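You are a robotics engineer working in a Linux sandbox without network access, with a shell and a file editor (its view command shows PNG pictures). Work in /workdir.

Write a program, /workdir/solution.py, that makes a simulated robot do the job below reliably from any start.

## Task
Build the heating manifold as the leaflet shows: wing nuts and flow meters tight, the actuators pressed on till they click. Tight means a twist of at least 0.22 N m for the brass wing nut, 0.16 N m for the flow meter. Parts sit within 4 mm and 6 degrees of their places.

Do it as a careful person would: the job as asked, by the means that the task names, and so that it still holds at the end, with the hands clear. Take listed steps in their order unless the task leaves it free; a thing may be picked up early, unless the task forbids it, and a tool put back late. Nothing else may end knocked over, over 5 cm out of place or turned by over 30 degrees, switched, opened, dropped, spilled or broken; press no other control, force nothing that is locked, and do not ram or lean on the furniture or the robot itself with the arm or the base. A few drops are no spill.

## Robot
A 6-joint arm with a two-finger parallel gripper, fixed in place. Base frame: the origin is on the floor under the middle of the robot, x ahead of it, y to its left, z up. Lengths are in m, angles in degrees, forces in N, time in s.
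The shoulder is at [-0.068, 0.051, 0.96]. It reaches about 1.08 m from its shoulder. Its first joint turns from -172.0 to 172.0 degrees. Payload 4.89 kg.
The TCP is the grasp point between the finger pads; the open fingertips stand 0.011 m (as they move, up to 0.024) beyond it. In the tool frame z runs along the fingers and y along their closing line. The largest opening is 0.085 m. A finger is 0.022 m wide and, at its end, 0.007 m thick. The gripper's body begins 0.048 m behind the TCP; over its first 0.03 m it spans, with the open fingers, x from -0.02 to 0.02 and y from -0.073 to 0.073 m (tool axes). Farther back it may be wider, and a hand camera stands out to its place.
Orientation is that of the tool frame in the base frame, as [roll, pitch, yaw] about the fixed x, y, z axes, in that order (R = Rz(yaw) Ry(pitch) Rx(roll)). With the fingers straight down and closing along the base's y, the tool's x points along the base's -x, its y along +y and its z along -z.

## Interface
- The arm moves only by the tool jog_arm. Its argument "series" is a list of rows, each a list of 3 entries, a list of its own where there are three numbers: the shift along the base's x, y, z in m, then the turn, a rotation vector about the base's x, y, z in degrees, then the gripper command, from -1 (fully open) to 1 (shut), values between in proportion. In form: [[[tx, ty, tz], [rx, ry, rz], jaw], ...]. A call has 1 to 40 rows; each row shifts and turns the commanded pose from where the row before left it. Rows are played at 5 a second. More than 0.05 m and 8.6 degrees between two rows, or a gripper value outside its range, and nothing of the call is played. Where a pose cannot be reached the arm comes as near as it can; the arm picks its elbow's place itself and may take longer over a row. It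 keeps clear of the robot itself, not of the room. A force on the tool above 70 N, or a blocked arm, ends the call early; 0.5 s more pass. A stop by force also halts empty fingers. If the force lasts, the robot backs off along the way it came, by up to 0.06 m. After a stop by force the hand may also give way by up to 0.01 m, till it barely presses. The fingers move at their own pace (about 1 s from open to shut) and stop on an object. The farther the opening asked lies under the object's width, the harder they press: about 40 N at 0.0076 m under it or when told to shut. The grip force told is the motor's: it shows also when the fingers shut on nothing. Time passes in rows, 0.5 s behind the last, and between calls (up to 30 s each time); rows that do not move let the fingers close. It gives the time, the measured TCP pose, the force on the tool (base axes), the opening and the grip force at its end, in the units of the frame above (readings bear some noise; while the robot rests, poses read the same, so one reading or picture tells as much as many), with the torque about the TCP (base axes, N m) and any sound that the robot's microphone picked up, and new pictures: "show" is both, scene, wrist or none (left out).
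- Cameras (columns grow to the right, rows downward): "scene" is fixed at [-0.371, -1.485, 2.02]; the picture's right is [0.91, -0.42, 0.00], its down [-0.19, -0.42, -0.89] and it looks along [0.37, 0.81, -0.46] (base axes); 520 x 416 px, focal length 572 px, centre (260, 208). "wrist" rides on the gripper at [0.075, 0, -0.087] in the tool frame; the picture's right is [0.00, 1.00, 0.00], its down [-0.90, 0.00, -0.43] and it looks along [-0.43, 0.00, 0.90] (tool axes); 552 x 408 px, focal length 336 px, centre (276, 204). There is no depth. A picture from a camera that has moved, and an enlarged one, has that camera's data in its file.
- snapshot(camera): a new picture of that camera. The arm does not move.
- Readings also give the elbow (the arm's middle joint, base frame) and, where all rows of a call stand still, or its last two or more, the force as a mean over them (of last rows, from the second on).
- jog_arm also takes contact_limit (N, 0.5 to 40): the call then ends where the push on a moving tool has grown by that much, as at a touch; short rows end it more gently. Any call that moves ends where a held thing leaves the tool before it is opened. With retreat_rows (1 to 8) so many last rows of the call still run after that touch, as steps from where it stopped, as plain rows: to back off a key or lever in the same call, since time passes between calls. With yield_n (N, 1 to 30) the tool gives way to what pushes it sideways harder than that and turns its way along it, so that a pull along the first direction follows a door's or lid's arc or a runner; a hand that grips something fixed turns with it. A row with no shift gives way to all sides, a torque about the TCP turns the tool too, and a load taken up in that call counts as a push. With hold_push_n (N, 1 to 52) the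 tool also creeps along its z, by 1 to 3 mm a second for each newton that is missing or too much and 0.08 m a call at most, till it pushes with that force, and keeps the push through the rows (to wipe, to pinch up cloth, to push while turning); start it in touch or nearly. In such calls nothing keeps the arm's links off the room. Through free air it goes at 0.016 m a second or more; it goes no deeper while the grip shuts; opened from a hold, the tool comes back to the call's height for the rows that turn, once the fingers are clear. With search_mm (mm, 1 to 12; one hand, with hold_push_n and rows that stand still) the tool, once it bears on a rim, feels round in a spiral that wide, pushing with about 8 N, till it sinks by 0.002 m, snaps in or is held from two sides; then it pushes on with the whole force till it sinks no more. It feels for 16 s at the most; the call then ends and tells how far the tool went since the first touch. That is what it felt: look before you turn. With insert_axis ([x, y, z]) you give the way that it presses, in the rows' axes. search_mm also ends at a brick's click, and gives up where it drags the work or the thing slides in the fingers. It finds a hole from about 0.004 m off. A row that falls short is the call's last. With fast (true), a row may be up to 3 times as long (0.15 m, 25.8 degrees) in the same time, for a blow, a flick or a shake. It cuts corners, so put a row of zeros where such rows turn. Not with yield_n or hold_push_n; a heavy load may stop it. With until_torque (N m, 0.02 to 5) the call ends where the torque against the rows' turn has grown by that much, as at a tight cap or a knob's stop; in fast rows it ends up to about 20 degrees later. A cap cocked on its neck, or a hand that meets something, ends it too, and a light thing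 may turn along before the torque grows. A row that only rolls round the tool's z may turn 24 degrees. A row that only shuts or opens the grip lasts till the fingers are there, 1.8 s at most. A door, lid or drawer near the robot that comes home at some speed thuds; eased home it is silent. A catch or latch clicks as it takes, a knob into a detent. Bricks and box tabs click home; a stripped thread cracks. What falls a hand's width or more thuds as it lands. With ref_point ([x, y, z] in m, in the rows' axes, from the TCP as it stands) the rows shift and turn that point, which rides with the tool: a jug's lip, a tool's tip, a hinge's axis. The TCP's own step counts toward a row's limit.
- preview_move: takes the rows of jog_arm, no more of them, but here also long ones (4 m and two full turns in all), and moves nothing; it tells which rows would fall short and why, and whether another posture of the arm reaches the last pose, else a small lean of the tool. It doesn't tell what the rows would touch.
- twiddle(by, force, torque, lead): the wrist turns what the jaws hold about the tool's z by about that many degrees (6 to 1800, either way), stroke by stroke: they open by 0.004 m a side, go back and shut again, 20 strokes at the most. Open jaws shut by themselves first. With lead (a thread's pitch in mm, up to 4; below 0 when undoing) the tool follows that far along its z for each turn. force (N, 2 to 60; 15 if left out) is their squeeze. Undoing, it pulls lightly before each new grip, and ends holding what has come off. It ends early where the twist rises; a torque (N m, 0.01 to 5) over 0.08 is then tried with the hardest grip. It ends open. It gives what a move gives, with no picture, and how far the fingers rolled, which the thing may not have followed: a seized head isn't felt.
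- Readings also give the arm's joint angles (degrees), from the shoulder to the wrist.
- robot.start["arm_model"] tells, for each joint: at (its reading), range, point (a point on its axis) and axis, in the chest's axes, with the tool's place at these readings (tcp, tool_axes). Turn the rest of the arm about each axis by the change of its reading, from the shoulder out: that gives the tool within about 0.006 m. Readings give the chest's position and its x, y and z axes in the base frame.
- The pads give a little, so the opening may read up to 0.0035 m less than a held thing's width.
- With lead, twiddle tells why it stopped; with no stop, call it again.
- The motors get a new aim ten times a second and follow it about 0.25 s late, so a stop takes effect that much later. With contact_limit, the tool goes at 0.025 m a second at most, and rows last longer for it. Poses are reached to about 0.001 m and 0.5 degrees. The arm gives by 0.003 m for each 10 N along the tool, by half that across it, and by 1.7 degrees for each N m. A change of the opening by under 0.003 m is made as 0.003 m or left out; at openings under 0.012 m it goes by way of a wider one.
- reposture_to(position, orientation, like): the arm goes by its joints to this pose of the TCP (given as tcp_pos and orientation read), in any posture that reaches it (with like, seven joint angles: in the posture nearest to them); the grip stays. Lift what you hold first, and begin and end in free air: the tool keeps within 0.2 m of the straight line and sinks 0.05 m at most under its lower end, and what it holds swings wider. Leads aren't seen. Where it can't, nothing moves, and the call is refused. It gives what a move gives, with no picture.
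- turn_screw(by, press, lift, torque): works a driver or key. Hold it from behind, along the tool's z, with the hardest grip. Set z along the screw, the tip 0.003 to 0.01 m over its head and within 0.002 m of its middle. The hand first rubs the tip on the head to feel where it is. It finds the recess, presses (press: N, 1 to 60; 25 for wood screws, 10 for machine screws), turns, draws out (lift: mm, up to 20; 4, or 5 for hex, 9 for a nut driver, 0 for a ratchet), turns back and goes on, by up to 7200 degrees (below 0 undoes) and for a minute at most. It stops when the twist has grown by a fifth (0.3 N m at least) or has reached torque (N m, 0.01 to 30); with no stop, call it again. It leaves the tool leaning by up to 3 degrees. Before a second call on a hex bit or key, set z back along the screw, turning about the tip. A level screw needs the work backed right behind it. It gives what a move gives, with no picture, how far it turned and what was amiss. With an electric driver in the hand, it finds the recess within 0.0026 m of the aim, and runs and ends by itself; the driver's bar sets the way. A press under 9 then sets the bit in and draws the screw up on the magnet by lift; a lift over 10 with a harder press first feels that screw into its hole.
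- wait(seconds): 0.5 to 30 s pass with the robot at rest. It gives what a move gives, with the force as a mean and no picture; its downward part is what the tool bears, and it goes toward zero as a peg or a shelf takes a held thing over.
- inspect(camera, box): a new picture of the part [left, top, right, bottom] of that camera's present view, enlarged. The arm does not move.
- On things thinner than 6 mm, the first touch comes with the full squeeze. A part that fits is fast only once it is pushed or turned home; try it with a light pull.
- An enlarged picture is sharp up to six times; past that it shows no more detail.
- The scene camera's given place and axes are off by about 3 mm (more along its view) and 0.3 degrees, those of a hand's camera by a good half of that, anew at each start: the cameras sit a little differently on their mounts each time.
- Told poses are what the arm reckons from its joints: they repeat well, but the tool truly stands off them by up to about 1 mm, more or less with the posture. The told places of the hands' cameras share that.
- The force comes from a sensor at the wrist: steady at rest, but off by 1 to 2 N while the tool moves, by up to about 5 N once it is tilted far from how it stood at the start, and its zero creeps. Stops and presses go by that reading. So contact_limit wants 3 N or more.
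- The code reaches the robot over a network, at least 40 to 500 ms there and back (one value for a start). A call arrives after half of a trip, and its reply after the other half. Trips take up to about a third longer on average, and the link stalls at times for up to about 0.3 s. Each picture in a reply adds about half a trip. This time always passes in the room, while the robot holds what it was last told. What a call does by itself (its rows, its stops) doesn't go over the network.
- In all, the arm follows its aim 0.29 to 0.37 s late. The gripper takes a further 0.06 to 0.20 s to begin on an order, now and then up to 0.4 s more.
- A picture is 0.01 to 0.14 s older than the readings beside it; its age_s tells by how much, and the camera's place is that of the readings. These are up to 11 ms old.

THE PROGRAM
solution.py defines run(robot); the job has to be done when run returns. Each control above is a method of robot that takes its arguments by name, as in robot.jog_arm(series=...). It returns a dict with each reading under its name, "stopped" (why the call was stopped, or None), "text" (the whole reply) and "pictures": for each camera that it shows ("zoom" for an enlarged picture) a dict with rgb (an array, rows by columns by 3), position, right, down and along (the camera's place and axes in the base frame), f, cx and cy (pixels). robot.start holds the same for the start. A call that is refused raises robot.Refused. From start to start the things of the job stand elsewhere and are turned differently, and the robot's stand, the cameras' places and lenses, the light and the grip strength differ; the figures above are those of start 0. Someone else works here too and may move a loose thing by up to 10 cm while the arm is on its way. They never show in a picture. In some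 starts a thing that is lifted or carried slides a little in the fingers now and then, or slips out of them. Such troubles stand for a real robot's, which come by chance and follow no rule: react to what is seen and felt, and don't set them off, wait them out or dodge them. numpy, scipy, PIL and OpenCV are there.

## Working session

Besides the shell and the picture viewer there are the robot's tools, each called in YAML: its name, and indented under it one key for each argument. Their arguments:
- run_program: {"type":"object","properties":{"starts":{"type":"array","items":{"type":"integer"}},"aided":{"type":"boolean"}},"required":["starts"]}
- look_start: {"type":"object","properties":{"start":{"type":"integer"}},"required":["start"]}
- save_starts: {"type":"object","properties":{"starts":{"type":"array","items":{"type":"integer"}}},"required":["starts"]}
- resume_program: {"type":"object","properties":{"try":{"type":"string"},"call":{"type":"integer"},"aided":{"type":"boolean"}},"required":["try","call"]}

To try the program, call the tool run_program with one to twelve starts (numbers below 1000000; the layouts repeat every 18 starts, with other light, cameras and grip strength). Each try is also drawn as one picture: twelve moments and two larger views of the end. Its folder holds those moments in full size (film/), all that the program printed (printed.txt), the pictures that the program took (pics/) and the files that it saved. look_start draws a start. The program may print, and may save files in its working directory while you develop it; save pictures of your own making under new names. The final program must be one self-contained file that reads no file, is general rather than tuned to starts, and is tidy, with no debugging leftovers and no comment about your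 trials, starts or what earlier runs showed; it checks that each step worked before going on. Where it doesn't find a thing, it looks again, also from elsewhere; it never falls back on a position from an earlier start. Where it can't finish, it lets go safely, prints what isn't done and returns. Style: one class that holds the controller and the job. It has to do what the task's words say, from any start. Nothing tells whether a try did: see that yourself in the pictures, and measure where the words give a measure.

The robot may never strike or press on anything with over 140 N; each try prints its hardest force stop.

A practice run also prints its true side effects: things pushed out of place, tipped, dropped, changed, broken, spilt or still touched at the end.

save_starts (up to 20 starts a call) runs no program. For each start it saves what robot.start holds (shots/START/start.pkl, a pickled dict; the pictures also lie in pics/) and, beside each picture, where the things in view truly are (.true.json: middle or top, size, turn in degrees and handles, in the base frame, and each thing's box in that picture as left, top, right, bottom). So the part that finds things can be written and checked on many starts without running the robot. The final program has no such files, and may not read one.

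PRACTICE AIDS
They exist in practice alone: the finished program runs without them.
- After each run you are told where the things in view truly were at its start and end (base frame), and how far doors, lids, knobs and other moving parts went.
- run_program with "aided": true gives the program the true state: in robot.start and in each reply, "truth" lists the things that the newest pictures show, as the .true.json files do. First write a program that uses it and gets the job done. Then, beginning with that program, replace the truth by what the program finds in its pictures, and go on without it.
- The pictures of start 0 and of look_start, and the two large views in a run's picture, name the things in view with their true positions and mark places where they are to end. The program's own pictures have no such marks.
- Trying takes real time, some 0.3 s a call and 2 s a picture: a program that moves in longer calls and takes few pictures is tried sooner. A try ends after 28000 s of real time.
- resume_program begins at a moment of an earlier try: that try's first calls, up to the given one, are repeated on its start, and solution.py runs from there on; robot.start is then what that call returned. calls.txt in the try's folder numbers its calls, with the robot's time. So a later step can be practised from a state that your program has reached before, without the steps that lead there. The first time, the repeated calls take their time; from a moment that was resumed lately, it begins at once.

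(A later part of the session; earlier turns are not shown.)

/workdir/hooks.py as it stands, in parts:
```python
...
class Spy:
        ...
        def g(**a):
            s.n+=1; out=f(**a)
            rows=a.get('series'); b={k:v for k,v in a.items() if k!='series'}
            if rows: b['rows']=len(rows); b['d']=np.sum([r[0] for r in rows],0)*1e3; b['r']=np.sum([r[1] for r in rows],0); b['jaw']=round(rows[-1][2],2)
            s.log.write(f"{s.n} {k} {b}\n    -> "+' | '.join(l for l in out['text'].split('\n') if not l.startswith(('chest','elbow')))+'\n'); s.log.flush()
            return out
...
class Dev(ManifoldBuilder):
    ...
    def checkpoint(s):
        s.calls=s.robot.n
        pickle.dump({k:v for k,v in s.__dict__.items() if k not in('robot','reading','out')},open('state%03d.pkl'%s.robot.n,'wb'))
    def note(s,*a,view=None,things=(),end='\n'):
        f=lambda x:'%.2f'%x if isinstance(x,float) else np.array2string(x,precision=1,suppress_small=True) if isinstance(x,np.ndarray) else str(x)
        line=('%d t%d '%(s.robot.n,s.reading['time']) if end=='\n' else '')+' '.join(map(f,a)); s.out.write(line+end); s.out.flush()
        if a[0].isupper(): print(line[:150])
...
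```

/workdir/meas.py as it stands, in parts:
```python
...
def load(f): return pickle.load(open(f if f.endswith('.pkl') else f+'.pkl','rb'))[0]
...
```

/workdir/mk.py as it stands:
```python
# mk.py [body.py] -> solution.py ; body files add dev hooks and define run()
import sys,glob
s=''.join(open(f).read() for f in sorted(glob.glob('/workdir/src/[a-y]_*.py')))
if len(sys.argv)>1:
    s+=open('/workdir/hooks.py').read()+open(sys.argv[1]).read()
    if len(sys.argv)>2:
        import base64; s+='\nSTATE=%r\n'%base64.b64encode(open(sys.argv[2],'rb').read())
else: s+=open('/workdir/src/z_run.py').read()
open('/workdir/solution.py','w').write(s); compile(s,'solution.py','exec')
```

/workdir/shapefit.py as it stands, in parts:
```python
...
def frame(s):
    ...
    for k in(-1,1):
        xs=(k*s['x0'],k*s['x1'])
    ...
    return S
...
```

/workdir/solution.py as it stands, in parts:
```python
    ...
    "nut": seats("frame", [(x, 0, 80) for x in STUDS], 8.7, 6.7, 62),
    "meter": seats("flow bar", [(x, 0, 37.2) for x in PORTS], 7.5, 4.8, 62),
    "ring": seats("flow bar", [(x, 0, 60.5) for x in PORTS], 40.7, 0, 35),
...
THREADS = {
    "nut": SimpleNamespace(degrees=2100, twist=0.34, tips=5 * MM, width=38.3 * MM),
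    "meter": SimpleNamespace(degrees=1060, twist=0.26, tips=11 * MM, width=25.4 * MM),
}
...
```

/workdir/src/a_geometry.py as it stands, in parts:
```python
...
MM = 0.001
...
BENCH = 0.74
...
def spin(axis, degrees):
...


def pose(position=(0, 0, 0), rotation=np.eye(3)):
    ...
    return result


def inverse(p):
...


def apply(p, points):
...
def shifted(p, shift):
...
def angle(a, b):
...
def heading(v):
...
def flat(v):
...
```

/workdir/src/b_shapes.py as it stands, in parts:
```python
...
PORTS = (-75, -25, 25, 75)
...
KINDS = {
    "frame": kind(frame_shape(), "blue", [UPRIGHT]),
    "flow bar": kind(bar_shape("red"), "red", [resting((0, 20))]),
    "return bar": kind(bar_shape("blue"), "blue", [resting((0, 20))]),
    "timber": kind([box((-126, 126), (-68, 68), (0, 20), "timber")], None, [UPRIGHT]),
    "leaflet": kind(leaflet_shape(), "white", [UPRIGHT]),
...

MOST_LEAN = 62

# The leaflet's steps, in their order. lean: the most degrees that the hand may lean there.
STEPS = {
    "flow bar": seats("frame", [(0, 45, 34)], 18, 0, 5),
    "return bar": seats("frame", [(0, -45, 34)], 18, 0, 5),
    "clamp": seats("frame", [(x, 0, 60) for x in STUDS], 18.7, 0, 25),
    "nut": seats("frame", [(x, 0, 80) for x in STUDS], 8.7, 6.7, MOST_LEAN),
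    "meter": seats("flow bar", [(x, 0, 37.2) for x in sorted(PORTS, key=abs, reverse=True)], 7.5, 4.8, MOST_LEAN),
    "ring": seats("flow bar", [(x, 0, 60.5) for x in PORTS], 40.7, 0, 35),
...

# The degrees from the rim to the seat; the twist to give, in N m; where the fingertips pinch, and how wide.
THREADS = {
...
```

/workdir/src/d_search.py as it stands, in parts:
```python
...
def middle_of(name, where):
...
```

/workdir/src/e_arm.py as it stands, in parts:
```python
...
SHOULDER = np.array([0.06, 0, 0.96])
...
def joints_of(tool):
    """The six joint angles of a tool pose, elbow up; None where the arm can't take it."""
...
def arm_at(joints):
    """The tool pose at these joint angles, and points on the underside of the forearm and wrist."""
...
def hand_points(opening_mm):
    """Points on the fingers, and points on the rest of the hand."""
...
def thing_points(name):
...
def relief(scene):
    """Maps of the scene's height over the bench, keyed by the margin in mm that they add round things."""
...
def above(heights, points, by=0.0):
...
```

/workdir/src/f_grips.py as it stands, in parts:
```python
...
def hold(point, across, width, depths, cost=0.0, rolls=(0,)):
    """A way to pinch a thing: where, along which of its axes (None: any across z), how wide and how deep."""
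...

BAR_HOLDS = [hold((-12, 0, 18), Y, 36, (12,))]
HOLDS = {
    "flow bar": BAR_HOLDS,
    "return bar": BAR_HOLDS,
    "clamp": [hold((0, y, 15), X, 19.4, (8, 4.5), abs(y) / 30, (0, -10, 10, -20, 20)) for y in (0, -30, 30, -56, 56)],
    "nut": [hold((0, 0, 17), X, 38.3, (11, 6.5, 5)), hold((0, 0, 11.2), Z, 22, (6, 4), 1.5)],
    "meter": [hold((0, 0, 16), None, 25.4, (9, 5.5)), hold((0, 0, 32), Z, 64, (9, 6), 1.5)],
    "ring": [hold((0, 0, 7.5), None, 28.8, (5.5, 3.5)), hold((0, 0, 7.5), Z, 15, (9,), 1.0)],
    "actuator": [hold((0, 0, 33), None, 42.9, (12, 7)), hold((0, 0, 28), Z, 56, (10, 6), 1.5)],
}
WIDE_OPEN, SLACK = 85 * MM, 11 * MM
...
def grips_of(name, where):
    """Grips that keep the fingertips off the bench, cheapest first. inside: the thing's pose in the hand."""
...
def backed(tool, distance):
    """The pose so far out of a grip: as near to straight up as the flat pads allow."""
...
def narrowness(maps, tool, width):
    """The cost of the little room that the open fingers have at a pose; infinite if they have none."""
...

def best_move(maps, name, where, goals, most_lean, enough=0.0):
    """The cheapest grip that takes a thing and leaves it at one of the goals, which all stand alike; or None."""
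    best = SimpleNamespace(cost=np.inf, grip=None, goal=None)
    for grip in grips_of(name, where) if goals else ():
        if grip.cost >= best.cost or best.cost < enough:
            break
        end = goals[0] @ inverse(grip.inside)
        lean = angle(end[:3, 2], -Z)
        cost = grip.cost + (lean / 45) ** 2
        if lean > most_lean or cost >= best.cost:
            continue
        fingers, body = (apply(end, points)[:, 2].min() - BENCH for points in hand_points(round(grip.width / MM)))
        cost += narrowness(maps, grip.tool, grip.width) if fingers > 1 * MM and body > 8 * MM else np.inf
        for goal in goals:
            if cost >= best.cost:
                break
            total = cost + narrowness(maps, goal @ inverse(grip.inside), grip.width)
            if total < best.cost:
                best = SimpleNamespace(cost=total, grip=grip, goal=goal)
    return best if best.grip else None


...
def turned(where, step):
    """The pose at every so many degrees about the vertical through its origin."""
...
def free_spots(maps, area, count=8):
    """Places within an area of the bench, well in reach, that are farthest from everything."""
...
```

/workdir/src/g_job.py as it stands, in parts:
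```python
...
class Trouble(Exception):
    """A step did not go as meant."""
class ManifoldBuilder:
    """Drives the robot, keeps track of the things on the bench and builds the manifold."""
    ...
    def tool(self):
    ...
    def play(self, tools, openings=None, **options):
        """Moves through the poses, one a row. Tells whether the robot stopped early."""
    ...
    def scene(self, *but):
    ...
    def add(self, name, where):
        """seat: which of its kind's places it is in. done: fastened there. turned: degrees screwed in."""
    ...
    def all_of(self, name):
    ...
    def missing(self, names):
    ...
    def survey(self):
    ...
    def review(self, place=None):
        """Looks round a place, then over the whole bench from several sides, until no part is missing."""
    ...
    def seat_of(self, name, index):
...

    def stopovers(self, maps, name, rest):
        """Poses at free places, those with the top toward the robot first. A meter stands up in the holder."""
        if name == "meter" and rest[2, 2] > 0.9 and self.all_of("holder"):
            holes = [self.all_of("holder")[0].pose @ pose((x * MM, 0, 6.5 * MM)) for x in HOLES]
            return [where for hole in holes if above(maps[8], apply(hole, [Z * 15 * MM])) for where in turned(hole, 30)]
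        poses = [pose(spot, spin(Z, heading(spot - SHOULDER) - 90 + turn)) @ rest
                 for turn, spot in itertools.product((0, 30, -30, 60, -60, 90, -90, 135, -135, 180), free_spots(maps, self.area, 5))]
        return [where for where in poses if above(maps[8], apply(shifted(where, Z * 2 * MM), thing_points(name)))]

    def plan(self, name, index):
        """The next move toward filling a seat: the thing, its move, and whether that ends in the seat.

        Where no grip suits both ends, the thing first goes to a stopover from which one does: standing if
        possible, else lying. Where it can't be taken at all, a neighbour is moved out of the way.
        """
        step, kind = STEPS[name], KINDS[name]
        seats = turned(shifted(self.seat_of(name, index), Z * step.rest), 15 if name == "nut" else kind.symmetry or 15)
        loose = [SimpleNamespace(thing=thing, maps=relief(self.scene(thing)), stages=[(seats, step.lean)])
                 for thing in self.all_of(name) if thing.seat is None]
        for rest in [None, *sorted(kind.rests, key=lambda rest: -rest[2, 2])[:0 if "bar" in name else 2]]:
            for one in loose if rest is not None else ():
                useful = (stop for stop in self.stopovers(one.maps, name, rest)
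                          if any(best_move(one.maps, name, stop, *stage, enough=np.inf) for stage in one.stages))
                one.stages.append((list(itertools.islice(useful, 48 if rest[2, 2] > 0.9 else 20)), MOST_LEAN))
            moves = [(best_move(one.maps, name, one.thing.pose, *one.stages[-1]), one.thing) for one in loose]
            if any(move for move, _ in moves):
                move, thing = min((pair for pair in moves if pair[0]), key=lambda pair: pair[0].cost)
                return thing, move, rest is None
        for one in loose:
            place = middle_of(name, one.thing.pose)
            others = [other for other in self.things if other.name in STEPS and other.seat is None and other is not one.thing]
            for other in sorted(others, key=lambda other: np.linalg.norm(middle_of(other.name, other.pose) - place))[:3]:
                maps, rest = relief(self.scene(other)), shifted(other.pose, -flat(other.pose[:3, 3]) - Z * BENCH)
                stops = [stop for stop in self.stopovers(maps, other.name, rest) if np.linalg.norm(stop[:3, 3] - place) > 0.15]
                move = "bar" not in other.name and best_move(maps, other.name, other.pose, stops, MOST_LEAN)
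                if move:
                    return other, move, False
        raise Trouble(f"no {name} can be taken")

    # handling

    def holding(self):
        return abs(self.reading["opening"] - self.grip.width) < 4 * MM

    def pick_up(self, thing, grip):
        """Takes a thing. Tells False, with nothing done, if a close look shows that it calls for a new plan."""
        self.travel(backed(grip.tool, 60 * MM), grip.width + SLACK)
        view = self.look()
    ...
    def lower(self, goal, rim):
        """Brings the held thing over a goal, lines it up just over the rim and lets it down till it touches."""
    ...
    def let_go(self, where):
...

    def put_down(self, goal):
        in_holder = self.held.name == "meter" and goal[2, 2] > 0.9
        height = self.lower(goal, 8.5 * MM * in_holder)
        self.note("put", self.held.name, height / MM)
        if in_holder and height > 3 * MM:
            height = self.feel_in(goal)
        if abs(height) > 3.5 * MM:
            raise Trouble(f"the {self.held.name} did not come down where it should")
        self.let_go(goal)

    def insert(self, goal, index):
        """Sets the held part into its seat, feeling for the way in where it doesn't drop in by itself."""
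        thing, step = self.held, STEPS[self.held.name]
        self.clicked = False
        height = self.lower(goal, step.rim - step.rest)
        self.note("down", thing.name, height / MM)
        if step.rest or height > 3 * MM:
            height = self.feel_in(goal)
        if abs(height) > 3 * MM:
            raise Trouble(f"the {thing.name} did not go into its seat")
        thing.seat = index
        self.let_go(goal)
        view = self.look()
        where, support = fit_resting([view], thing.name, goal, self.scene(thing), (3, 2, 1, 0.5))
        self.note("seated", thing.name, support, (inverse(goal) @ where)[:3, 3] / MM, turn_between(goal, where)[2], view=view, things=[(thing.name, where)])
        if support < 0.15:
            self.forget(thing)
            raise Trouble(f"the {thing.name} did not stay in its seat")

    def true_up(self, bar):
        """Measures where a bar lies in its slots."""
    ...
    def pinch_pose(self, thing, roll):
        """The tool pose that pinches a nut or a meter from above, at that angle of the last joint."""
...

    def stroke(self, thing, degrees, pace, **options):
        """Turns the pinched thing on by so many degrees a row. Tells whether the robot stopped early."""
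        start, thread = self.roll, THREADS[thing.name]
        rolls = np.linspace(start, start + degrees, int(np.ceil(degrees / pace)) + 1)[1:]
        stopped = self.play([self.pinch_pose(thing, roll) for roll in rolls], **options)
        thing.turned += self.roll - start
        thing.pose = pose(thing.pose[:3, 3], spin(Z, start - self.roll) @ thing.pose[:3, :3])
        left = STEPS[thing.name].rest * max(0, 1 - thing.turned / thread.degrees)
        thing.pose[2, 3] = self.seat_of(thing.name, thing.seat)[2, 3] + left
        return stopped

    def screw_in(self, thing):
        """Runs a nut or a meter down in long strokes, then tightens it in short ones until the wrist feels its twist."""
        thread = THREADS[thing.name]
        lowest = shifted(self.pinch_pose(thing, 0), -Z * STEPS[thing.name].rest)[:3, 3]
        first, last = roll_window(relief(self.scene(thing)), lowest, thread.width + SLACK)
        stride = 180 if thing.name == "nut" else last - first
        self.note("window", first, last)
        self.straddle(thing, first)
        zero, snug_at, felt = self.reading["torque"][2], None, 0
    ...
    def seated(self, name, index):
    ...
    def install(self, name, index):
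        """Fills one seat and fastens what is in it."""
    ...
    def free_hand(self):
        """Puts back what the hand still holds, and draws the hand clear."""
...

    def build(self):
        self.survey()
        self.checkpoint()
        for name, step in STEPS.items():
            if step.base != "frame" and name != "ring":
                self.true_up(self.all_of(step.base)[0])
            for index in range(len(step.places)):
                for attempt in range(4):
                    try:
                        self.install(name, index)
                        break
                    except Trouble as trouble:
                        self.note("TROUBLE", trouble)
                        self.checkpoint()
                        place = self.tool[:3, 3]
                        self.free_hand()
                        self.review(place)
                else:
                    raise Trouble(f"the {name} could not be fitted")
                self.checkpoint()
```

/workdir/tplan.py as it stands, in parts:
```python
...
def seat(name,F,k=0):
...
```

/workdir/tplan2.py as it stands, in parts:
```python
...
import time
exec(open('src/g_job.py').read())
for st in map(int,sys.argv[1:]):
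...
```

```bash
cd /workdir && export OMP_NUM_THREADS=1 OPENBLAS_NUM_THREADS=1 && python3 - <<'E'
import re
p='src/b_shapes.py'; s=open(p).read()
s=s.replace('[(x, 0, 37.2) for x in sorted(PORTS, key=abs, reverse=True)]','[(x, 0, 37.2) for x in PORTS]')
open(p,'w').write(s)
p='src/g_job.py'; s=open(p).read()
a=s.index('    def stopovers('); b=s.index('    # handling')
s=s[:a]+'''    def stopovers(self, maps, name, rest):
        """Resting poses at free places on the bench, those with the top toward the robot first."""
        poses = [pose(spot, spin(Z, heading(spot - SHOULDER) - 90 + turn)) @ rest
                 for turn, spot in itertools.product((30, -30, 0, 60, -60, 90, -90, 135, -135, 180), free_spots(maps, self.area, 5))]
        return [where for where in poses if above(maps[8], apply(shifted(where, Z * 2 * MM), thing_points(name)))]

    def plan(self, name, index):
        """The next move toward filling a seat: the thing, its move, and whether that ends in the seat.

        Where no grip suits both ends, the thing first goes to a stopover from which one does.
        Where it can't be taken at all, a neighbour is moved out of the way.
        """
        step = STEPS[name]
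        seats = turned(shifted(self.seat_of(name, index), Z * step.rest), 15 if name == "nut" else KINDS[name].symmetry or 15)
        loose = [SimpleNamespace(thing=thing, maps=relief(self.scene(thing)), stages=[(seats, step.lean)])
                 for thing in self.all_of(name) if thing.seat is None]
        for rest in [None, *STOPOVERS.get(name, ())]:
            for one in loose if rest is not None else ():
                useful = (stop for stop in self.stopovers(one.maps, name, KINDS[name].rests[rest])
                          if any(best_move(one.maps, name, stop, *stage, enough=np.inf) for stage in one.stages))
                one.stages.append((list(itertools.islice(useful, 25)), MOST_LEAN))
            moves = [(best_move(one.maps, name, one.thing.pose, *one.stages[-1]), one.thing) for one in loose]
            if any(move for move, _ in moves):
                move, thing = min((pair for pair in moves if pair[0]), key=lambda pair: pair[0].cost)
                return thing, move, rest is None
        pairs = [(np.linalg.norm(middle_of(other.name, other.pose) - middle_of(name, one.thing.pose)), one.thing, other)
                 for one in loose for other in self.things
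                 if other.name in STOPOVERS and other.seat is None and other is not one.thing]
        for _, thing, other in sorted((pair for pair in pairs if pair[0] < 0.12), key=lambda pair: pair[0]):
            maps, rest = relief(self.scene(other)), shifted(other.pose, -flat(other.pose[:3, 3]) - Z * BENCH)
            stops = [stop for stop in self.stopovers(maps, other.name, rest) if np.linalg.norm((stop - thing.pose)[:3, 3]) > 0.17]
            move = best_move(maps, other.name, other.pose, stops, MOST_LEAN)
            if move:
                return other, move, False
        raise Trouble(f"no {name} can be taken")

'''+s[b:]
a=s.index('    def put_down('); b=s.index('    def insert(')
s=s[:a]+'''    def put_down(self, goal):
        height = self.lower(goal, 0)
        self.note("put", self.held.name, height / MM)
        if abs(height) > 3.5 * MM:
            raise Trouble(f"the {self.held.name} did not come down where it should")
        self.let_go(goal)

'''+s[b:]
open(p,'w').write(s)
p='src/b_shapes.py'; s=open(p).read()
s=s.replace('''# The degrees from the rim''','''# The ways of resting in which a part may be put down to be taken anew, the handiest first.
STOPOVERS = {"clamp": (0, 1), "nut": (1, 0), "meter": (0,), "ring": (0, 1), "actuator": (1, 0)}

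# The degrees from the rim''')
open(p,'w').write(s)
E
(timeout 550 python3 tplan2.py 0 1 2 3 4 5 6 7 8 > /tmp/pa.txt 2>&1 &  timeout 550 python3 tplan2.py 9 10 11 12 13 14 15 16 17 > /tmp/pb.txt 2>&1; wait); cat /tmp/pa.txt /tmp/pb.txt
```

```text
0 16s f:0 r:0 c:0 c:0 n:45,w320 n:M89/7,45,w320 m:45,w320 m:37,w110 m:M98/14,52,w100 m:M98/29,52,w100 r:0 r:0 r:0 r:29 a:45 a:37 a:45 a:M89/7,45
1 10s f:0 r:0 c:0 c:21 n:29,w320 n:M89/0,45,w320 m:52,w320 m:52,w100 m:37,w110 m:M98/22,52,w110 r:0 r:0 r:0 r:7 a:45 a:45 a:29 a:38
2 12s f:0 r:0 c:0 c:19 n:45,w320 n:45,w320 m:52,w320 m:52,w110 m:M98/0,45,w110 m:FAIL r:0 r:0 r:0 r:7 a:45 a:45 a:45 a:29
3 22s f:0 r:0 c:0 c:0 n:45,w320 n:M89/0,45,w320 m:52,w320 m:45,w110 m:M98/0,59,w110 m:M98/14,59,w110 r:0 r:0 r:0 r:14 a:45 a:45 a:M89/0,45 a:M89/7,45
4 17s f:0 r:0 c:0 c:0 n:29,w320 n:M89/0,45,w320 m:52,w320 m:52,w110 m:52,w110 m:59,w110 r:0 r:0 r:14 r:FAIL a:45 a:37 a:29 a:M89/7,45
5 15s f:0 r:0 c:0 c:0 n:44,w320 n:37,w320 m:59,w320 m:59,w110 m:37,w110 m:RM0/0,FAIL r:0 r:0 r:0 r:0 a:45 a:31 a:35 a:M89/0,45
6 9s f:0 r:0 c:0 c:0 n:45,w320 n:37,w320 m:52,w320 m:59,w110 m:52,w110 m:53!,w110 r:0 r:0 r:0 r:22 a:45 a:37 a:45 a:35
7 11s f:0 r:0 c:0 c:0 n:45,w320 n:29,w320 m:52,w320 m:37,w110 m:53,w100 m:M98/0!,59,w110 r:0 r:0 r:0 r:0 a:45 a:45 a:29 a:35
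8 20s f:0 r:0 c:0 c:0 n:45,w320 n:M89/7,45,w320 m:52,w320 m:M98/0,59,w110 m:M98/0!,52,w100 m:M98/0,52,w110 r:0 r:0 r:0 r:0 a:29 a:31 a:31 a:M89/14,45
9 21s f:0 r:0 c:0 c:0 n:45,w320 n:M89/14,45,w320 m:52,w320 m:52,w100 m:37!,w110 m:FAIL r:0 r:0 r:0 r:0 a:45 a:31 a:M89/0,45 a:M89/14,45
10 14s f:0 r:0 c:0 c:0 n:45,w320 n:45,w320 m:59,w320 m:M98/0,59,w110 m:M98/7!,52,w100 m:FAIL r:0 r:0 r:0 r:7 a:45 a:45 a:31 a:M89/0,45
11 14s f:0 r:0 c:0 c:0 n:45,w320 n:45,w320 m:52,w320 m:52,w110 m:45,w110 m:M98/17,52,w110 r:0 r:0 r:0 r:7 a:45 a:31 a:35 a:M89/0,45
12 13s f:0 r:0 c:0 c:0 n:45,w320 n:44,w320 m:52,w320 m:59,w110 m:52,w110 m:52,w110 r:0 r:0 r:0 r:0 a:45 a:45 a:59 a:M89/0,45
13 10s f:0 r:0 c:0 c:0 n:45,w320 n:M89/0,45,w320 m:52,w320 m:45,w110 m:37,w110 m:M98/14,59,w100 r:0 r:0 r:0 r:14 a:45 a:45 a:45 a:41
14 15s f:0 r:0 c:0 c:0 n:29,w320 n:M89/0,45,w320 m:38,w320 m:M98/0,52,w110 m:M98/37,52,w110 m:FAIL r:0 r:0 r:0 r:7 a:45 a:29 a:31 a:M89/0,45
15 12s f:0 r:0 c:0 c:0 n:M89/0,45,w320 n:M89/22,45,w320 m:37,w320 m:53,w110 m:38,w100 m:M98/7,52,w110 r:0 r:0 r:0 r:22 a:45 a:37 a:45 a:29
16 13s f:0 r:0 c:0 c:0 n:45,w320 n:M89/0,45,w320 m:59,w320 m:52,w100 m:M98/0,52,w110 m:RM0/7,FAIL r:0 r:0 r:7 r:29 a:45 a:45 a:45 a:38
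17 15s f:0 r:0 c:0 c:0 n:37,w320 n:37,w320 m:52,w320 m:59,w100 m:M98/7,52,w110 m:M98/22,52,w110 r:0 r:0 r:0 r:7 a:45 a:45 a:29 a:M89/0,45
```

```bash
cd /workdir && export OMP_NUM_THREADS=1 OPENBLAS_NUM_THREADS=1 && cat > t3.py <<'E'
from dev import *
import time
exec(open('src/g_job.py').read())
for st in map(int,sys.argv[1:]):
    W=pickle.load(open(f'/tmp/world{st}.pkl','rb')); b=ManifoldBuilder(SimpleNamespace(start={}))
    for n,w in W: b.add(n,w)
    b.frame=b.things[0]; b.area=ConvexHull([t.pose[:2,3] for t in b.things if t.name!='carton']).equations
    try:
      for name,step in STEPS.items():
        for k in range(len(step.places)):
            for it in range(6):
                th,m,final=b.plan(name,k); th.pose=m.goal
                if final: th.seat=k; th.pose=shifted(m.goal,-Z*step.rest); break
    except Trouble:
        th=[t for t in b.all_of(name) if t.seat is None][0]; maps=relief(b.scene(th)); c=middle_of(name,th.pose)
        G=grips_of(name,th.pose); ok=[g for g in G if narrowness(maps,g.tool,g.width)<9]
        seats=turned(shifted(b.seat_of(name,k),Z*step.rest),15)
        S=b.stopovers(maps,name,KINDS[name].rests[0]); U=[s for s in S if best_move(maps,name,s,seats,step.lean,enough=np.inf)]
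        print(st,name,k,'r=%.3f'%np.hypot(*(c-SHOULDER)[:2]),'top rel',(heading(th.pose[:3,2])-heading(c-SHOULDER)+180)%360-180,'grips',len(G),'reach',sum(joints_of(g.tool) is not None for g in G),'ok',len(ok),'stops',len(S),len(U))
        print([ (round(angle(g.tool[:3,2],-Z)),round(angle(g.tool[:3,2],-th.pose[:3,2])),round(joints_of(g.tool)[5]),round(g.width*1e3)) for g in ok[:14]])
        print([(o.name,round(np.linalg.norm(middle_of(o.name,o.pose)-c),3)) for o in b.things if np.linalg.norm(middle_of(o.name,o.pose)-c)<.15])
E
(timeout 550 python3 t3.py 2 4 5 9 > /tmp/pa.txt 2>&1 &  timeout 550 python3 t3.py 10 14 16 > /tmp/pb.txt 2>&1; wait); cat /tmp/pa.txt /tmp/pb.txt
```

```text
2 meter 3 r=0.957 top rel -92.4542438662526 grips 284 reach 30 ok 0 stops 50 48
[]
[('meter', np.float64(0.0))]
4 ring 3 r=0.778 top rel -63.07019329484763 grips 768 reach 668 ok 0 stops 50 50
[]
[('holder', np.float64(0.144)), ('clamp', np.float64(0.09)), ('ring', np.float64(0.0)), ('nut', np.float64(0.106))]
5 meter 3 r=0.496 top rel 10.800384469586817 grips 284 reach 281 ok 0 stops 50 38
[]
[('holder', np.float64(0.128)), ('clamp', np.float64(0.125)), ('ring', np.float64(0.142)), ('meter', np.float64(0.0)), ('nut', np.float64(0.136))]
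9 meter 3 r=1.008 top rel -108.58547262533301 grips 284 reach 0 ok 0 stops 50 46
[]
[('holder', np.float64(0.135)), ('meter', np.float64(0.0))]
Traceback (most recent call last):
  File "/workdir/t3.py", line 12, in <module>
    th,m,final=b.plan(name,k); th.pose=m.goal
               ~~~~~~^^^^^^^^
  File "<string>", line 264, in plan
Trouble: no meter can be taken

During handling of the above exception, another exception occurred:

Traceback (most recent call last):
  File "/workdir/t3.py", line 15, in <module>
    th=[t for t in b.all_of(name) if t.seat is None][0]; maps=relief(b.scene(th)); c=middle_of(name,th.pose)
       ~~~~~~~~~~~~~~~~~~~~~~~~~~~~~~~~~~~~~~~~~~~~~^^^
IndexError: list index out of range
```

```bash
cd /workdir && export OMP_NUM_THREADS=1 OPENBLAS_NUM_THREADS=1 && cat > t3.py <<'E'
from dev import *
import time, collections
exec(open('src/g_job.py').read())
def why(maps,tool,w):
    out=''
    for d in (0,30,60):
        t=backed(tool,d*MM); j=joints_of(t); f,body=hand_points(round((w+SLACK)/MM))
        out+='J' if j is None else 'f' if not above(maps[2],apply(t,f)) else 'b' if not above(maps[4],apply(t,body),4*MM) else 'a' if not above(maps[16],arm_at(j)[1]) else '.'
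    return out
for st in range(18):
    W=pickle.load(open(f'/tmp/world{st}.pkl','rb')); b=ManifoldBuilder(SimpleNamespace(start={}))
    for n,w in W: b.add(n,w)
    print(st,b.missing(KINDS))
    for th in b.things:
        if th.name not in STOPOVERS: continue
        maps=relief([(KINDS[t.name].solids,t.pose) for t in b.things if t is not th and t.name not in ('clamp',)]); c=middle_of(th.name,th.pose)
        G=grips_of(th.name,th.pose)
        if any(narrowness(maps,g.tool,g.width)<9 for g in G): continue
        print('  ',th.name,'r=%.3f z=%.4f'%(np.hypot(*(c-SHOULDER)[:2]),c[2]),'top rel %.0f'%((heading(th.pose[:3,2])-heading(c-SHOULDER)+180)%360-180),collections.Counter((round(g.width*1e3),why(maps,g.tool,g.width)) for g in G).most_common(9))
        print('    ',[(o.name,(apply(inverse(o.pose),c)*1e3).round()) for o in b.things if np.linalg.norm(middle_of(o.name,o.pose)-c)<(.3 if o.name in('leaflet','timber','frame','carton') else .08) and o is not th])
E
timeout 550 python3 t3.py
```

```text
0 []
1 []
2 []
3 ['carton']
4 []
5 []
6 []
7 []
   meter r=0.728 z=0.7516 top rel -95 [((25, 'f..'), 235), ((25, 'fb.'), 36), ((25, 'fbb'), 13)]
     [('frame', array([-243.,   -6.,   12.])), ('meter', array([ 12.,  -9., -33.]))]
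8 []
9 ['carton']
   meter r=1.008 z=0.7516 top rel -109 [((25, 'JJJ'), 284)]
     []
10 ['meter']
11 []
12 ['carton']
13 []
14 ['carton', 'meter']
15 []
16 ['carton']
   meter r=0.861 z=0.7516 top rel 39 [((25, 'f..'), 164), ((25, 'JJJ'), 92), ((25, 'fbb'), 14), ((25, 'fb.'), 10), ((25, 'fa.'), 3), ((25, 'faa'), 1)]
     [('holder', array([-52., -44.,  12.]))]
17 []
```

```bash
cd /workdir && export OMP_NUM_THREADS=1 OPENBLAS_NUM_THREADS=1 && cat > t3.py <<'E'
from dev import *
import time, collections
exec(open('src/g_job.py').read())
def why(maps,tool,w):
    out=''
    for d in (0,30,60):
        t=backed(tool,d*MM); j=joints_of(t); f,body=hand_points(round((w+SLACK)/MM))
        out+='J' if j is None else 'f' if not above(maps[2],apply(t,f)) else 'b' if not above(maps[4],apply(t,body),4*MM) else 'a' if not above(maps[16],arm_at(j)[1]) else '.'
    return out
for st in map(int,sys.argv[1:]):
    W=pickle.load(open(f'/tmp/world{st}.pkl','rb')); b=ManifoldBuilder(SimpleNamespace(start={}))
    for n,w in W: b.add(n,w)
    b.frame=b.things[0]; b.area=ConvexHull([t.pose[:2,3] for t in b.things if t.name!='carton']).equations
    try:
      for name,step in STEPS.items():
        for k in range(len(step.places)):
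            for it in range(6):
                th,m,final=b.plan(name,k); th.pose=m.goal
                if final: th.seat=k; th.pose=shifted(m.goal,-Z*step.rest); break
    except Trouble:
      for th in [t for t in b.all_of(name) if t.seat is None]:
        maps=relief(b.scene(th)); c=middle_of(name,th.pose)
        G=grips_of(name,th.pose)
        print(st,th.name,'r=%.3f z=%.4f'%(np.hypot(*(c-SHOULDER)[:2]),c[2]),'top rel %.0f'%((heading(th.pose[:3,2])-heading(c-SHOULDER)+180)%360-180),collections.Counter((round(g.width*1e3),why(maps,g.tool,g.width)) for g in G).most_common(9))
        print('    ',[(o.name,(apply(inverse(o.pose),c)*1e3).round()) for o in b.things if np.linalg.norm(middle_of(o.name,o.pose)-c)<(.4 if o.name in('leaflet','timber','frame','carton') else .1) and o is not th])
E
(timeout 550 python3 t3.py 2 4  > /tmp/pa.txt 2>&1 &  timeout 550 python3 t3.py 5 16 > /tmp/pb.txt 2>&1; wait); cat /tmp/pa.txt /tmp/pb.txt
```

```text
2 meter r=0.957 z=0.7516 top rel -92 [((25, 'JJJ'), 246), ((25, 'bb.'), 30), ((25, 'J..'), 3), ((25, 'Jb.'), 3), ((25, 'JJ.'), 2)]
     [('frame', array([-200.,  128.,   12.])), ('timber', array([-201.,  302.,   12.])), ('leaflet', array([-192.,  -63.,   12.]))]
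4 ring r=0.778 z=0.7475 top rel -63 [((29, 'fff'), 543), ((29, 'JJJ'), 100), ((29, 'ff.'), 63), ((29, 'fb.'), 27), ((29, 'ffb'), 15), ((29, 'bb.'), 13), ((29, 'fbb'), 3), ((29, 'bbb'), 3), ((29, 'ffJ'), 1)]
     [('frame', array([-197.,   19.,    7.])), ('timber', array([-169.,  208.,    7.])), ('leaflet', array([-122., -165.,    7.])), ('clamp', array([-62.,  19., -52.]))]
5 meter r=0.496 z=0.7516 top rel 11 [((25, 'ff.'), 176), ((25, 'fff'), 54), ((25, 'ffb'), 32), ((25, 'fb.'), 13), ((25, 'f..'), 6), ((25, 'JJJ'), 3)]
     [('frame', array([-230.,  -57.,   12.])), ('timber', array([-256.,  112.,   12.]))]
16 meter r=0.861 z=0.7516 top rel 39 [((25, 'f..'), 129), ((25, 'JJJ'), 92), ((25, 'fbb'), 35), ((25, 'fb.'), 28)]
     [('frame', array([-301.,   70.,   12.])), ('leaflet', array([-309., -118.,   12.])), ('holder', array([-52., -44.,  12.]))]
```

```bash
cd /workdir && export OMP_NUM_THREADS=1 OPENBLAS_NUM_THREADS=1 && python3 - <<'E'
p='src/f_grips.py'; s=open(p).read()
s=s.replace('''"meter": [hold((0, 0, 16), None, 25.4, (9, 5.5)), hold((0, 0, 32), Z, 64, (9, 6), 1.5)],''',
'''"meter": [hold((0, 0, 16), None, 25.4, (9, 5.5)), hold((0, 0, 40), None, 15, (6, 4), 4.0),
              hold((0, 0, 32), Z, 64, (4, 1.5), 5.0)],''')
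open(p,'w').write(s)
p='src/g_job.py'; s=open(p).read()
a=s.index('    def stopovers('); b=s.index('    def plan(')
s=s[:a]+'''    def manifold(self):
        """The solids of the whole manifold as it is going to stand."""
        bases = {name: self.frame.pose @ pose(STEPS[name].places[0]) for name in BARS} | {"frame": self.frame.pose}
        return [(KINDS[name].solids, bases[step.base] @ pose(place)) for name, step in STEPS.items() for place in step.places]

    def stopovers(self, thing, rest):
        """Resting poses at free places on the bench, those with the top toward the robot first."""
        maps = relief(self.scene(thing) + self.manifold())
        poses = [pose(spot, spin(Z, heading(spot - SHOULDER) - 90 + turn)) @ rest
                 for turn, spot in itertools.product((30, -30, 0, 60, -60, 90, -90, 135, -135, 180), free_spots(maps, self.area, 5))]
        return [where for where in poses if above(maps[8], apply(shifted(where, Z * 2 * MM), thing_points(thing.name)))]

    def move_aside(self, thing, place):
        """A move that takes a thing well away from a place; or None."""
        rest = max(KINDS[thing.name].rests, key=lambda rest: -abs(rest[2, 2] - thing.pose[2, 2]))
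        stops = [stop for stop in self.stopovers(thing, rest) if np.linalg.norm(stop[:3, 3] - place) > 0.17]
        return best_move(relief(self.scene(thing)), thing.name, thing.pose, stops, MOST_LEAN)

    def loose(self):
        return [thing for thing in self.things if thing.name in STOPOVERS and thing.seat is None]

    def shut_in(self):
        """The loose parts that the manifold would cover, or leave no room to take."""
        maps = relief(self.scene(*self.loose()) + self.manifold())
        return [thing for thing in self.loose() if np.linalg.norm((thing.pose - self.frame.pose)[:3, 3]) < 0.35
                and all(narrowness(maps, grip.tool, grip.width) > 1 for grip in grips_of(thing.name, thing.pose) if grip.cost < 3)]

'''+s[b:]
s=s.replace('self.stopovers(one.maps, name, KINDS[name].rests[rest])','self.stopovers(one.thing, KINDS[name].rests[rest])')
a=s.index('        pairs = [(np.linalg.norm(middle_of(other'); b=s.index('        raise Trouble(f"no {name} can be taken")')
s=s[:a]+'''        pairs = [(np.linalg.norm(middle_of(other.name, other.pose) - middle_of(name, one.thing.pose)), one.thing, other)
                 for one in loose for other in self.loose() if other is not one.thing]
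        for distance, thing, other in sorted(pairs, key=lambda pair: pair[0]):
            move = distance < 0.12 and self.move_aside(other, thing.pose[:3, 3])
            if move:
                return other, move, False
'''+s[b:]
s=s.replace('''    def build(self):
        self.survey()
        self.checkpoint()
        for name, step in STEPS.items():
            if step.base != "frame" and name != "ring":
                self.true_up(self.all_of(step.base)[0])
            for index in range(len(step.places)):
                for attempt in range(4):
                    try:
                        self.install(name, index)
                        break
                    except Trouble as trouble:
                        self.note("TROUBLE", trouble)
                        self.checkpoint()
                        place = self.tool[:3, 3]
                        self.free_hand()
                        self.review(place)
                else:
                    raise Trouble(f"the {name} could not be fitted")
                self.checkpoint()
''','''    def clear_site(self):
        """Moves away the parts that the manifold would shut in."""
        for _ in range(8):
            moves = ((thing, self.move_aside(thing, self.frame.pose[:3, 3])) for thing in self.shut_in())
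            thing, move = next((pair for pair in moves if pair[1]), (None, None))
            if not move:
                return
            self.note("aside", thing.name, round(angle(move.grip.tool[:3, 2], -Z)), move.cost)
            if self.pick_up(thing, move.grip):
                self.put_down(move.goal)

    def persist(self, action, *arguments):
        """Does an action; after a trouble it frees the hand, looks at the bench again and starts over."""
        for attempts_left in (3, 2, 1, 0):
            try:
                action(*arguments)
                self.checkpoint()
                return
            except Trouble as trouble:
                self.note("TROUBLE", trouble)
                self.checkpoint()
                if not attempts_left:
                    raise
                place = self.tool[:3, 3]
                self.free_hand()
                self.review(place)

    def build(self):
        if self.area is None:
            self.survey()
            self.checkpoint()
            self.persist(self.clear_site)
        for name, step in STEPS.items():
            for index in range(len(step.places)):
                if not (self.seated(name, index) and self.seated(name, index).done):
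                    if index == 0 and name in ("meter", "actuator"):
                        self.true_up(self.all_of(step.base)[0])
                    self.persist(self.install, name, index)
''')
open(p,'w').write(s)
p='src/b_shapes.py'; s=open(p).read()
s=s.replace('MOST_LEAN = 62\n','MOST_LEAN = 62\nBARS = ("flow bar", "return bar")\n')
open(p,'w').write(s)
E
cat > tplan2.py <<'E'
from dev import *
import time
exec(open('src/g_job.py').read())
for st in map(int,sys.argv[1:]):
    W=pickle.load(open(f'/tmp/world{st}.pkl','rb')); b=ManifoldBuilder(SimpleNamespace(start={})); t0=time.time()
    for n,w in W: b.add(n,w)
    b.frame=b.things[0]; b.area=ConvexHull([t.pose[:2,3] for t in b.things if t.name!='carton']).equations; out=[]
    for th in b.shut_in():
        m=b.move_aside(th,b.frame.pose[:3,3]); out.append('ASIDE:'+th.name+('%d/%d'%(angle(m.grip.tool[:3,2],-Z),m.grip.width*1e3) if m else 'FAIL'))
        if m: th.pose=m.goal
    for name,step in STEPS.items():
        for k in range(min(len(step.places),len(b.all_of(name)))):
            L=[]
            for it in range(6):
                try: th,m,final=b.plan(name,k)
                except Trouble as e: L.append('FAIL'); break
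                L.append(('' if th.name==name else th.name[0].upper())+('' if final else 'M%d/'%angle(m.goal[:3,2],Z))+'%d'%angle(m.grip.tool[:3,2],-Z)+('!' if narrowness(relief(b.scene(th)),m.grip.tool,m.grip.width)>1 else '')+('' if m.grip.width==HOLDS[th.name][0].width else '[%d]'%(m.grip.width*1e3)))
                th.pose=m.goal
                if final:
                    th.seat=k
                    th.pose=shifted(m.goal,-Z*step.rest); break
            out.append(name[0]+':'+','.join(L))
    print(st,'%.0fs'%(time.time()-t0),' '.join(out[:]).replace('f:0 r:0 ',''),flush=True)
E
(timeout 550 python3 tplan2.py 0 1 2 3 4 5 6 7 8 > /tmp/pa.txt 2>&1 &  timeout 550 python3 tplan2.py 9 10 11 12 13 14 15 16 17 > /tmp/pb.txt 2>&1; wait); cat /tmp/pa.txt /tmp/pb.txt
```

```text
0 19s c:0 c:0 n:45 n:M89/7,45 m:45 m:37 m:M98/14,52 m:M98/29,52 r:0 r:0 r:0 r:29 a:45 a:37 a:45 a:M89/7,45
1 11s c:0 c:21 n:29 n:M89/0,45 m:52 m:52 m:37 m:M98/22,52 r:0 r:0 r:0 r:7 a:45 a:45 a:29 a:38
2 11s ASIDE:meter9/25 c:0 c:19 n:45 n:45 m:59 m:52 m:52 m:M98/0,45 r:0 r:0 r:0 r:7 a:45 a:45 a:45 a:29
3 24s c:0 c:0 n:45 n:M89/0,45 m:52 m:45 m:37[15] m:M98/0,59 r:0 r:0 r:0 r:14 a:45 a:45 a:M89/0,45 a:M89/7,45
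4 14s ASIDE:ring0/28 c:0 c:0 n:29 n:M89/0[22],45 m:52 m:52 m:52 m:59 r:0 r:0 r:0 r:14 a:45 a:37 a:29 a:M89/7,45
5 17s ASIDE:meter0/25 c:0 c:0 n:44 n:37 m:59 m:59 m:37 m:M98/0,52 r:0 r:0 r:0 r:0 a:45 a:31 a:35 a:M89/0,45
6 12s ASIDE:meter7/25 c:0 c:0 n:45 n:37 m:52 m:59 m:52 m:52 r:0 r:0 r:0 r:22 a:45 a:37 a:45 a:35
7 13s c:0 c:0 n:45 n:29 m:52 m:37 m:53 m:M98/0!,59 r:0 r:0 r:0 r:0 a:45 a:45 a:29 a:35
8 28s c:0 c:0 n:45 n:M89/7,45 m:52 m:M98/0,59 m:M98/0!,52 m:M98/0,52 r:0 r:0 r:0 r:0 a:29 a:31 a:31 a:M89/14,45
9 25s c:0 c:0 n:45 n:M89/14[22],45 m:52 m:52 m:37! m:M98/23[64],52 r:0 r:0 r:0 r:0 a:45 a:31 a:M89/0,45 a:M89/14,45
10 18s c:0 c:0 n:45 n:45 m:59 m:M98/0,59 m:M98/7!,52 r:0 r:0 r:0 r:7 a:45 a:45 a:31 a:M89/0,45
11 17s c:0 c:0 n:45 n:45 m:52 m:52 m:45 m:M98/17,52 r:0 r:0 r:0 r:7 a:45 a:31 a:35 a:M89/0,45
12 17s c:0 c:0 n:45 n:44 m:52 m:59 m:52 m:52 r:0 r:0 r:0 r:0 a:45 a:45 a:59 a:M89/0,45
13 14s c:0 c:0 n:45 n:M89/0,45 m:52 m:45 m:37 m:M98/14,59 r:0 r:0 r:0 r:14 a:45 a:45 a:45 a:41
14 21s c:0 c:0 n:29 n:M89/0,45 m:38 m:M98/0,52 m:M98/37,52 r:0 r:0 r:0 r:7 a:45 a:29 a:31 a:M89/0,45
15 16s c:0 c:0 n:M89/0,45 n:M89/22,45 m:37 m:53 m:38 m:M98/7,52 r:0 r:0 r:0 r:22 a:45 a:37 a:45 a:29
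16 13s ASIDE:meter7/64 c:0 c:0 n:45 n:M89/0,45 m:59 m:52 m:45 m:M98/0,52 r:0 r:7 r:7 r:29 a:45 a:45 a:45 a:38
17 20s c:0 c:0 n:37 n:37 m:52 m:59 m:M98/7,52 m:M98/22,52 r:0 r:0 r:0 r:7 a:45 a:45 a:29 a:M89/0,45
```

```bash
cd /workdir && for r in 012 013 014 015 016; do echo == $r; ls runs/${r}_start0 | tr '\n' ' ' | cut -c1-200; echo; grep -E "until_torque|twiddle" runs/${r}_start0/log.txt | head -4 | cut -c1-220; done; cat lg.py; grep -A1 "until_torque" runs/015_start0/log.txt | tail -2 | cut -c1-700
```

```text
== 012
calls.txt film film.png log.txt o145.png pics printed.txt solution.py state145.pkl v145.pkl v145.png 

141 jog_arm {'hold_push_n': 6, 'until_torque': 0.25, 'rows': 3, 'd': array([0., 0., 0.]), 'r': array([ -0.,   0., -60.]), 'jaw': 1.0}
142 jog_arm {'hold_push_n': 6, 'until_torque': 0.25, 'rows': 3, 'd': array([0., 0., 0.]), 'r': array([  0.,   0., -60.]), 'jaw': 1.0}
143 jog_arm {'hold_push_n': 6, 'until_torque': 0.25, 'rows': 3, 'd': array([0., 0., 0.]), 'r': array([ -0.,   0., -60.]), 'jaw': 1.0}
== 013
calls.txt film film.png log.txt pics printed.txt solution.py v149.pkl v149.png v152.pkl v152.png v154.pkl v154.png 

151 twiddle {'by': 720, 'force': 15, 'torque': 0.3, 'lead': 1.25}
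153 twiddle {'by': 720, 'force': 15, 'torque': 0.3, 'lead': 1.25}
== 014
calls.txt film film.png log.txt pics printed.txt solution.py state195.pkl state222.pkl v222.pkl v222.png 

151 jog_arm {'until_torque': 0.1, 'rows': 15, 'd': array([ 0.  ,  0.  , -0.62]), 'r': array([  -0.,   -0., -180.]), 'jaw': 1.0}
155 jog_arm {'until_torque': 0.1, 'rows': 15, 'd': array([ 0.  ,  0.  , -0.62]), 'r': array([  -0.,    0., -180.]), 'jaw': 1.0}
159 jog_arm {'until_torque': 0.1, 'rows': 15, 'd': array([ 0.  ,  0.  , -0.62]), 'r': array([   0.,    0., -180.]), 'jaw': 1.0}
163 jog_arm {'until_torque': 0.1, 'rows': 15, 'd': array([ 0.  ,  0.  , -0.62]), 'r': array([   0.,   -0., -180.]), 'jaw': 1.0}
== 015
calls.txt film film.png log.txt o235.png o237.png o244.png o247.png o249.png pics printed.txt solution.py state241.pkl state244.pkl state249.pkl v225.pkl v225.png v227.pkl v227.png v235.pkl v235.png v

== 016
calls.txt film film.png log.txt o251.png o280.png o301.png o313.png o316.png pics printed.txt solution.py state290.pkl state302.pkl state314.pkl state316.pkl v251.pkl v251.png v280.pkl v280.png v301.p

257 jog_arm {'until_torque': 0.1, 'rows': 10, 'd': array([ 0. ,  0. , -0.4]), 'r': array([   0.,   -0., -120.]), 'jaw': 1.0}
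261 jog_arm {'until_torque': 0.1, 'rows': 10, 'd': array([ 0. ,  0. , -0.4]), 'r': array([  -0.,    0., -120.]), 'jaw': 1.0}
265 jog_arm {'until_torque': 0.1, 'rows': 10, 'd': array([ 0. ,  0. , -0.4]), 'r': array([   0.,    0., -120.]), 'jaw': 1.0}
269 jog_arm {'until_torque': 0.1, 'rows': 10, 'd': array([ 0. ,  0. , -0.4]), 'r': array([   0.,    0., -120.]), 'jaw': 1.0}
import sys,re
L=open(f'runs/{sys.argv[1]}/log.txt').read().split('\n'); a,b=int(sys.argv[2]),int(sys.argv[3])
for h,t in zip(L[::2],L[1::2]):
    n=int(h.split()[0])
    if a<=n<=b:
        h=re.sub(r"array|'|jog_arm |[{}()]|np.float64| {2,}",'',h); h=re.sub(r'\s+',' ',h)
        t=t.replace('    -> ','')
        for x,y in(('time: ','t'),('tcp_pos: ',''),('orientation: ',''),('contact_force: ','F'),('torque: ','T'),('opening: ','o'),('grip_force: ','g'),(' | ',' '),(', ',','),('; the commanded pose now lies on the row\'s line,as far along as the tool got',''),('the force on the tool changed by as much as was asked','TOUCH'),('; the commanded pose is now the measured one','')): t=t.replace(x,y)
        t=re.sub(r'joint angles: \[[^]]*\]|mean force: \[[^]]*\]','',t)
        print(h,'=>',t[:260])
```

```bash
cd /workdir && export OMP_NUM_THREADS=1 OPENBLAS_NUM_THREADS=1 && python3 - <<'E'
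p='src/f_grips.py'; s=open(p).read()
s=s.replace("25.4, (9, 5.5)), hold((0, 0, 40), None, 15, (6, 4), 4.0),\n              hold((0, 0, 32), Z, 64, (4, 1.5), 5.0)],",
"25.4, (9, 5.5)), hold((0, 0, 40), None, 15, (6, 4), AWKWARD),\n              hold((0, 0, 32), Z, 64, (4, 1.5), AWKWARD)],")
s=s.replace("hold((0, 0, 11.2), Z, 22, (6, 4), 1.5)","hold((0, 0, 11.2), Z, 22, (6, 4), AWKWARD)")
s=s.replace("hold((0, 0, 28), Z, 56, (10, 6), 1.5)","hold((0, 0, 28), Z, 56, (10, 6), 3.0)")
s=s.replace("BAR_HOLDS = [","AWKWARD = 9.0\nBAR_HOLDS = [")
s=s.replace("def best_move(maps, name, where, goals, most_lean, enough=0.0):","def best_move(maps, name, where, goals, most_lean=MOST_LEAN, most_cost=np.inf, enough=0.0):")
s=s.replace("best = SimpleNamespace(cost=np.inf, grip=None, goal=None)","best = SimpleNamespace(cost=most_cost, grip=None, goal=None)")
s=s.replace("if grip.cost >= best.cost or best.cost < enough:","if grip.cost >= best.cost or (best.grip and best.cost < enough):")
open(p,'w').write(s)
p='src/g_job.py'; s=open(p).read()
s=s.replace("stages=[(seats, step.lean)])","stages=[(seats, step.lean, AWKWARD)])")
s=s.replace("one.stages.append((list(itertools.islice(useful, 25)), MOST_LEAN))","one.stages.append([list(itertools.islice(useful, 25))])")
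s=s.replace("thing.name, thing.pose, stops, MOST_LEAN)","thing.name, thing.pose, stops)")
a=s.index('    def stroke('); b=s.index('    def screw_in(')
s=s[:a]+'''    def stroke(self, thing, degrees, pace, **options):
        """Turns the pinched thing on by so many degrees a row. Tells whether the robot stopped early."""
        def sunk_by(turn):
            share = np.diff(np.minimum(1, (thing.turned + np.array([0, turn])) / THREADS[thing.name].degrees))
            return -Z * STEPS[thing.name].rest * share

        start, turns = self.roll, np.linspace(0, degrees, int(np.ceil(degrees / pace)) + 1)
        stopped = self.play([shifted(self.pinch_pose(thing, start + turn), sunk_by(turn)) for turn in turns], **options)
        thing.pose = pose(thing.pose[:3, 3] + sunk_by(self.roll - start), spin(Z, start - self.roll) @ thing.pose[:3, :3])
        thing.turned += self.roll - start
        return stopped

'''+s[b:]
open(p,'w').write(s)
E
cat body.py; python3 mk.py body.py; timeout 200 python3 tplan2.py 3 9
```

```text
def run(robot):
    b=Dev(robot); b.build(); print('DONE')
3 28s c:0 c:0 n:45 n:M89/0,45 m:52 m:45 m:M98/0,59 m:M98/14,59 r:0 r:0 r:0 r:14 a:45 a:45 a:M89/0,45 a:M89/7,45
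9 25s c:0 c:0 n:45 n:M89/14[22],45 m:52 m:52 m:37! m:M98/23[64],52 r:0 r:0 r:0 r:0 a:45 a:31 a:M89/0,45 a:M89/14,45
```

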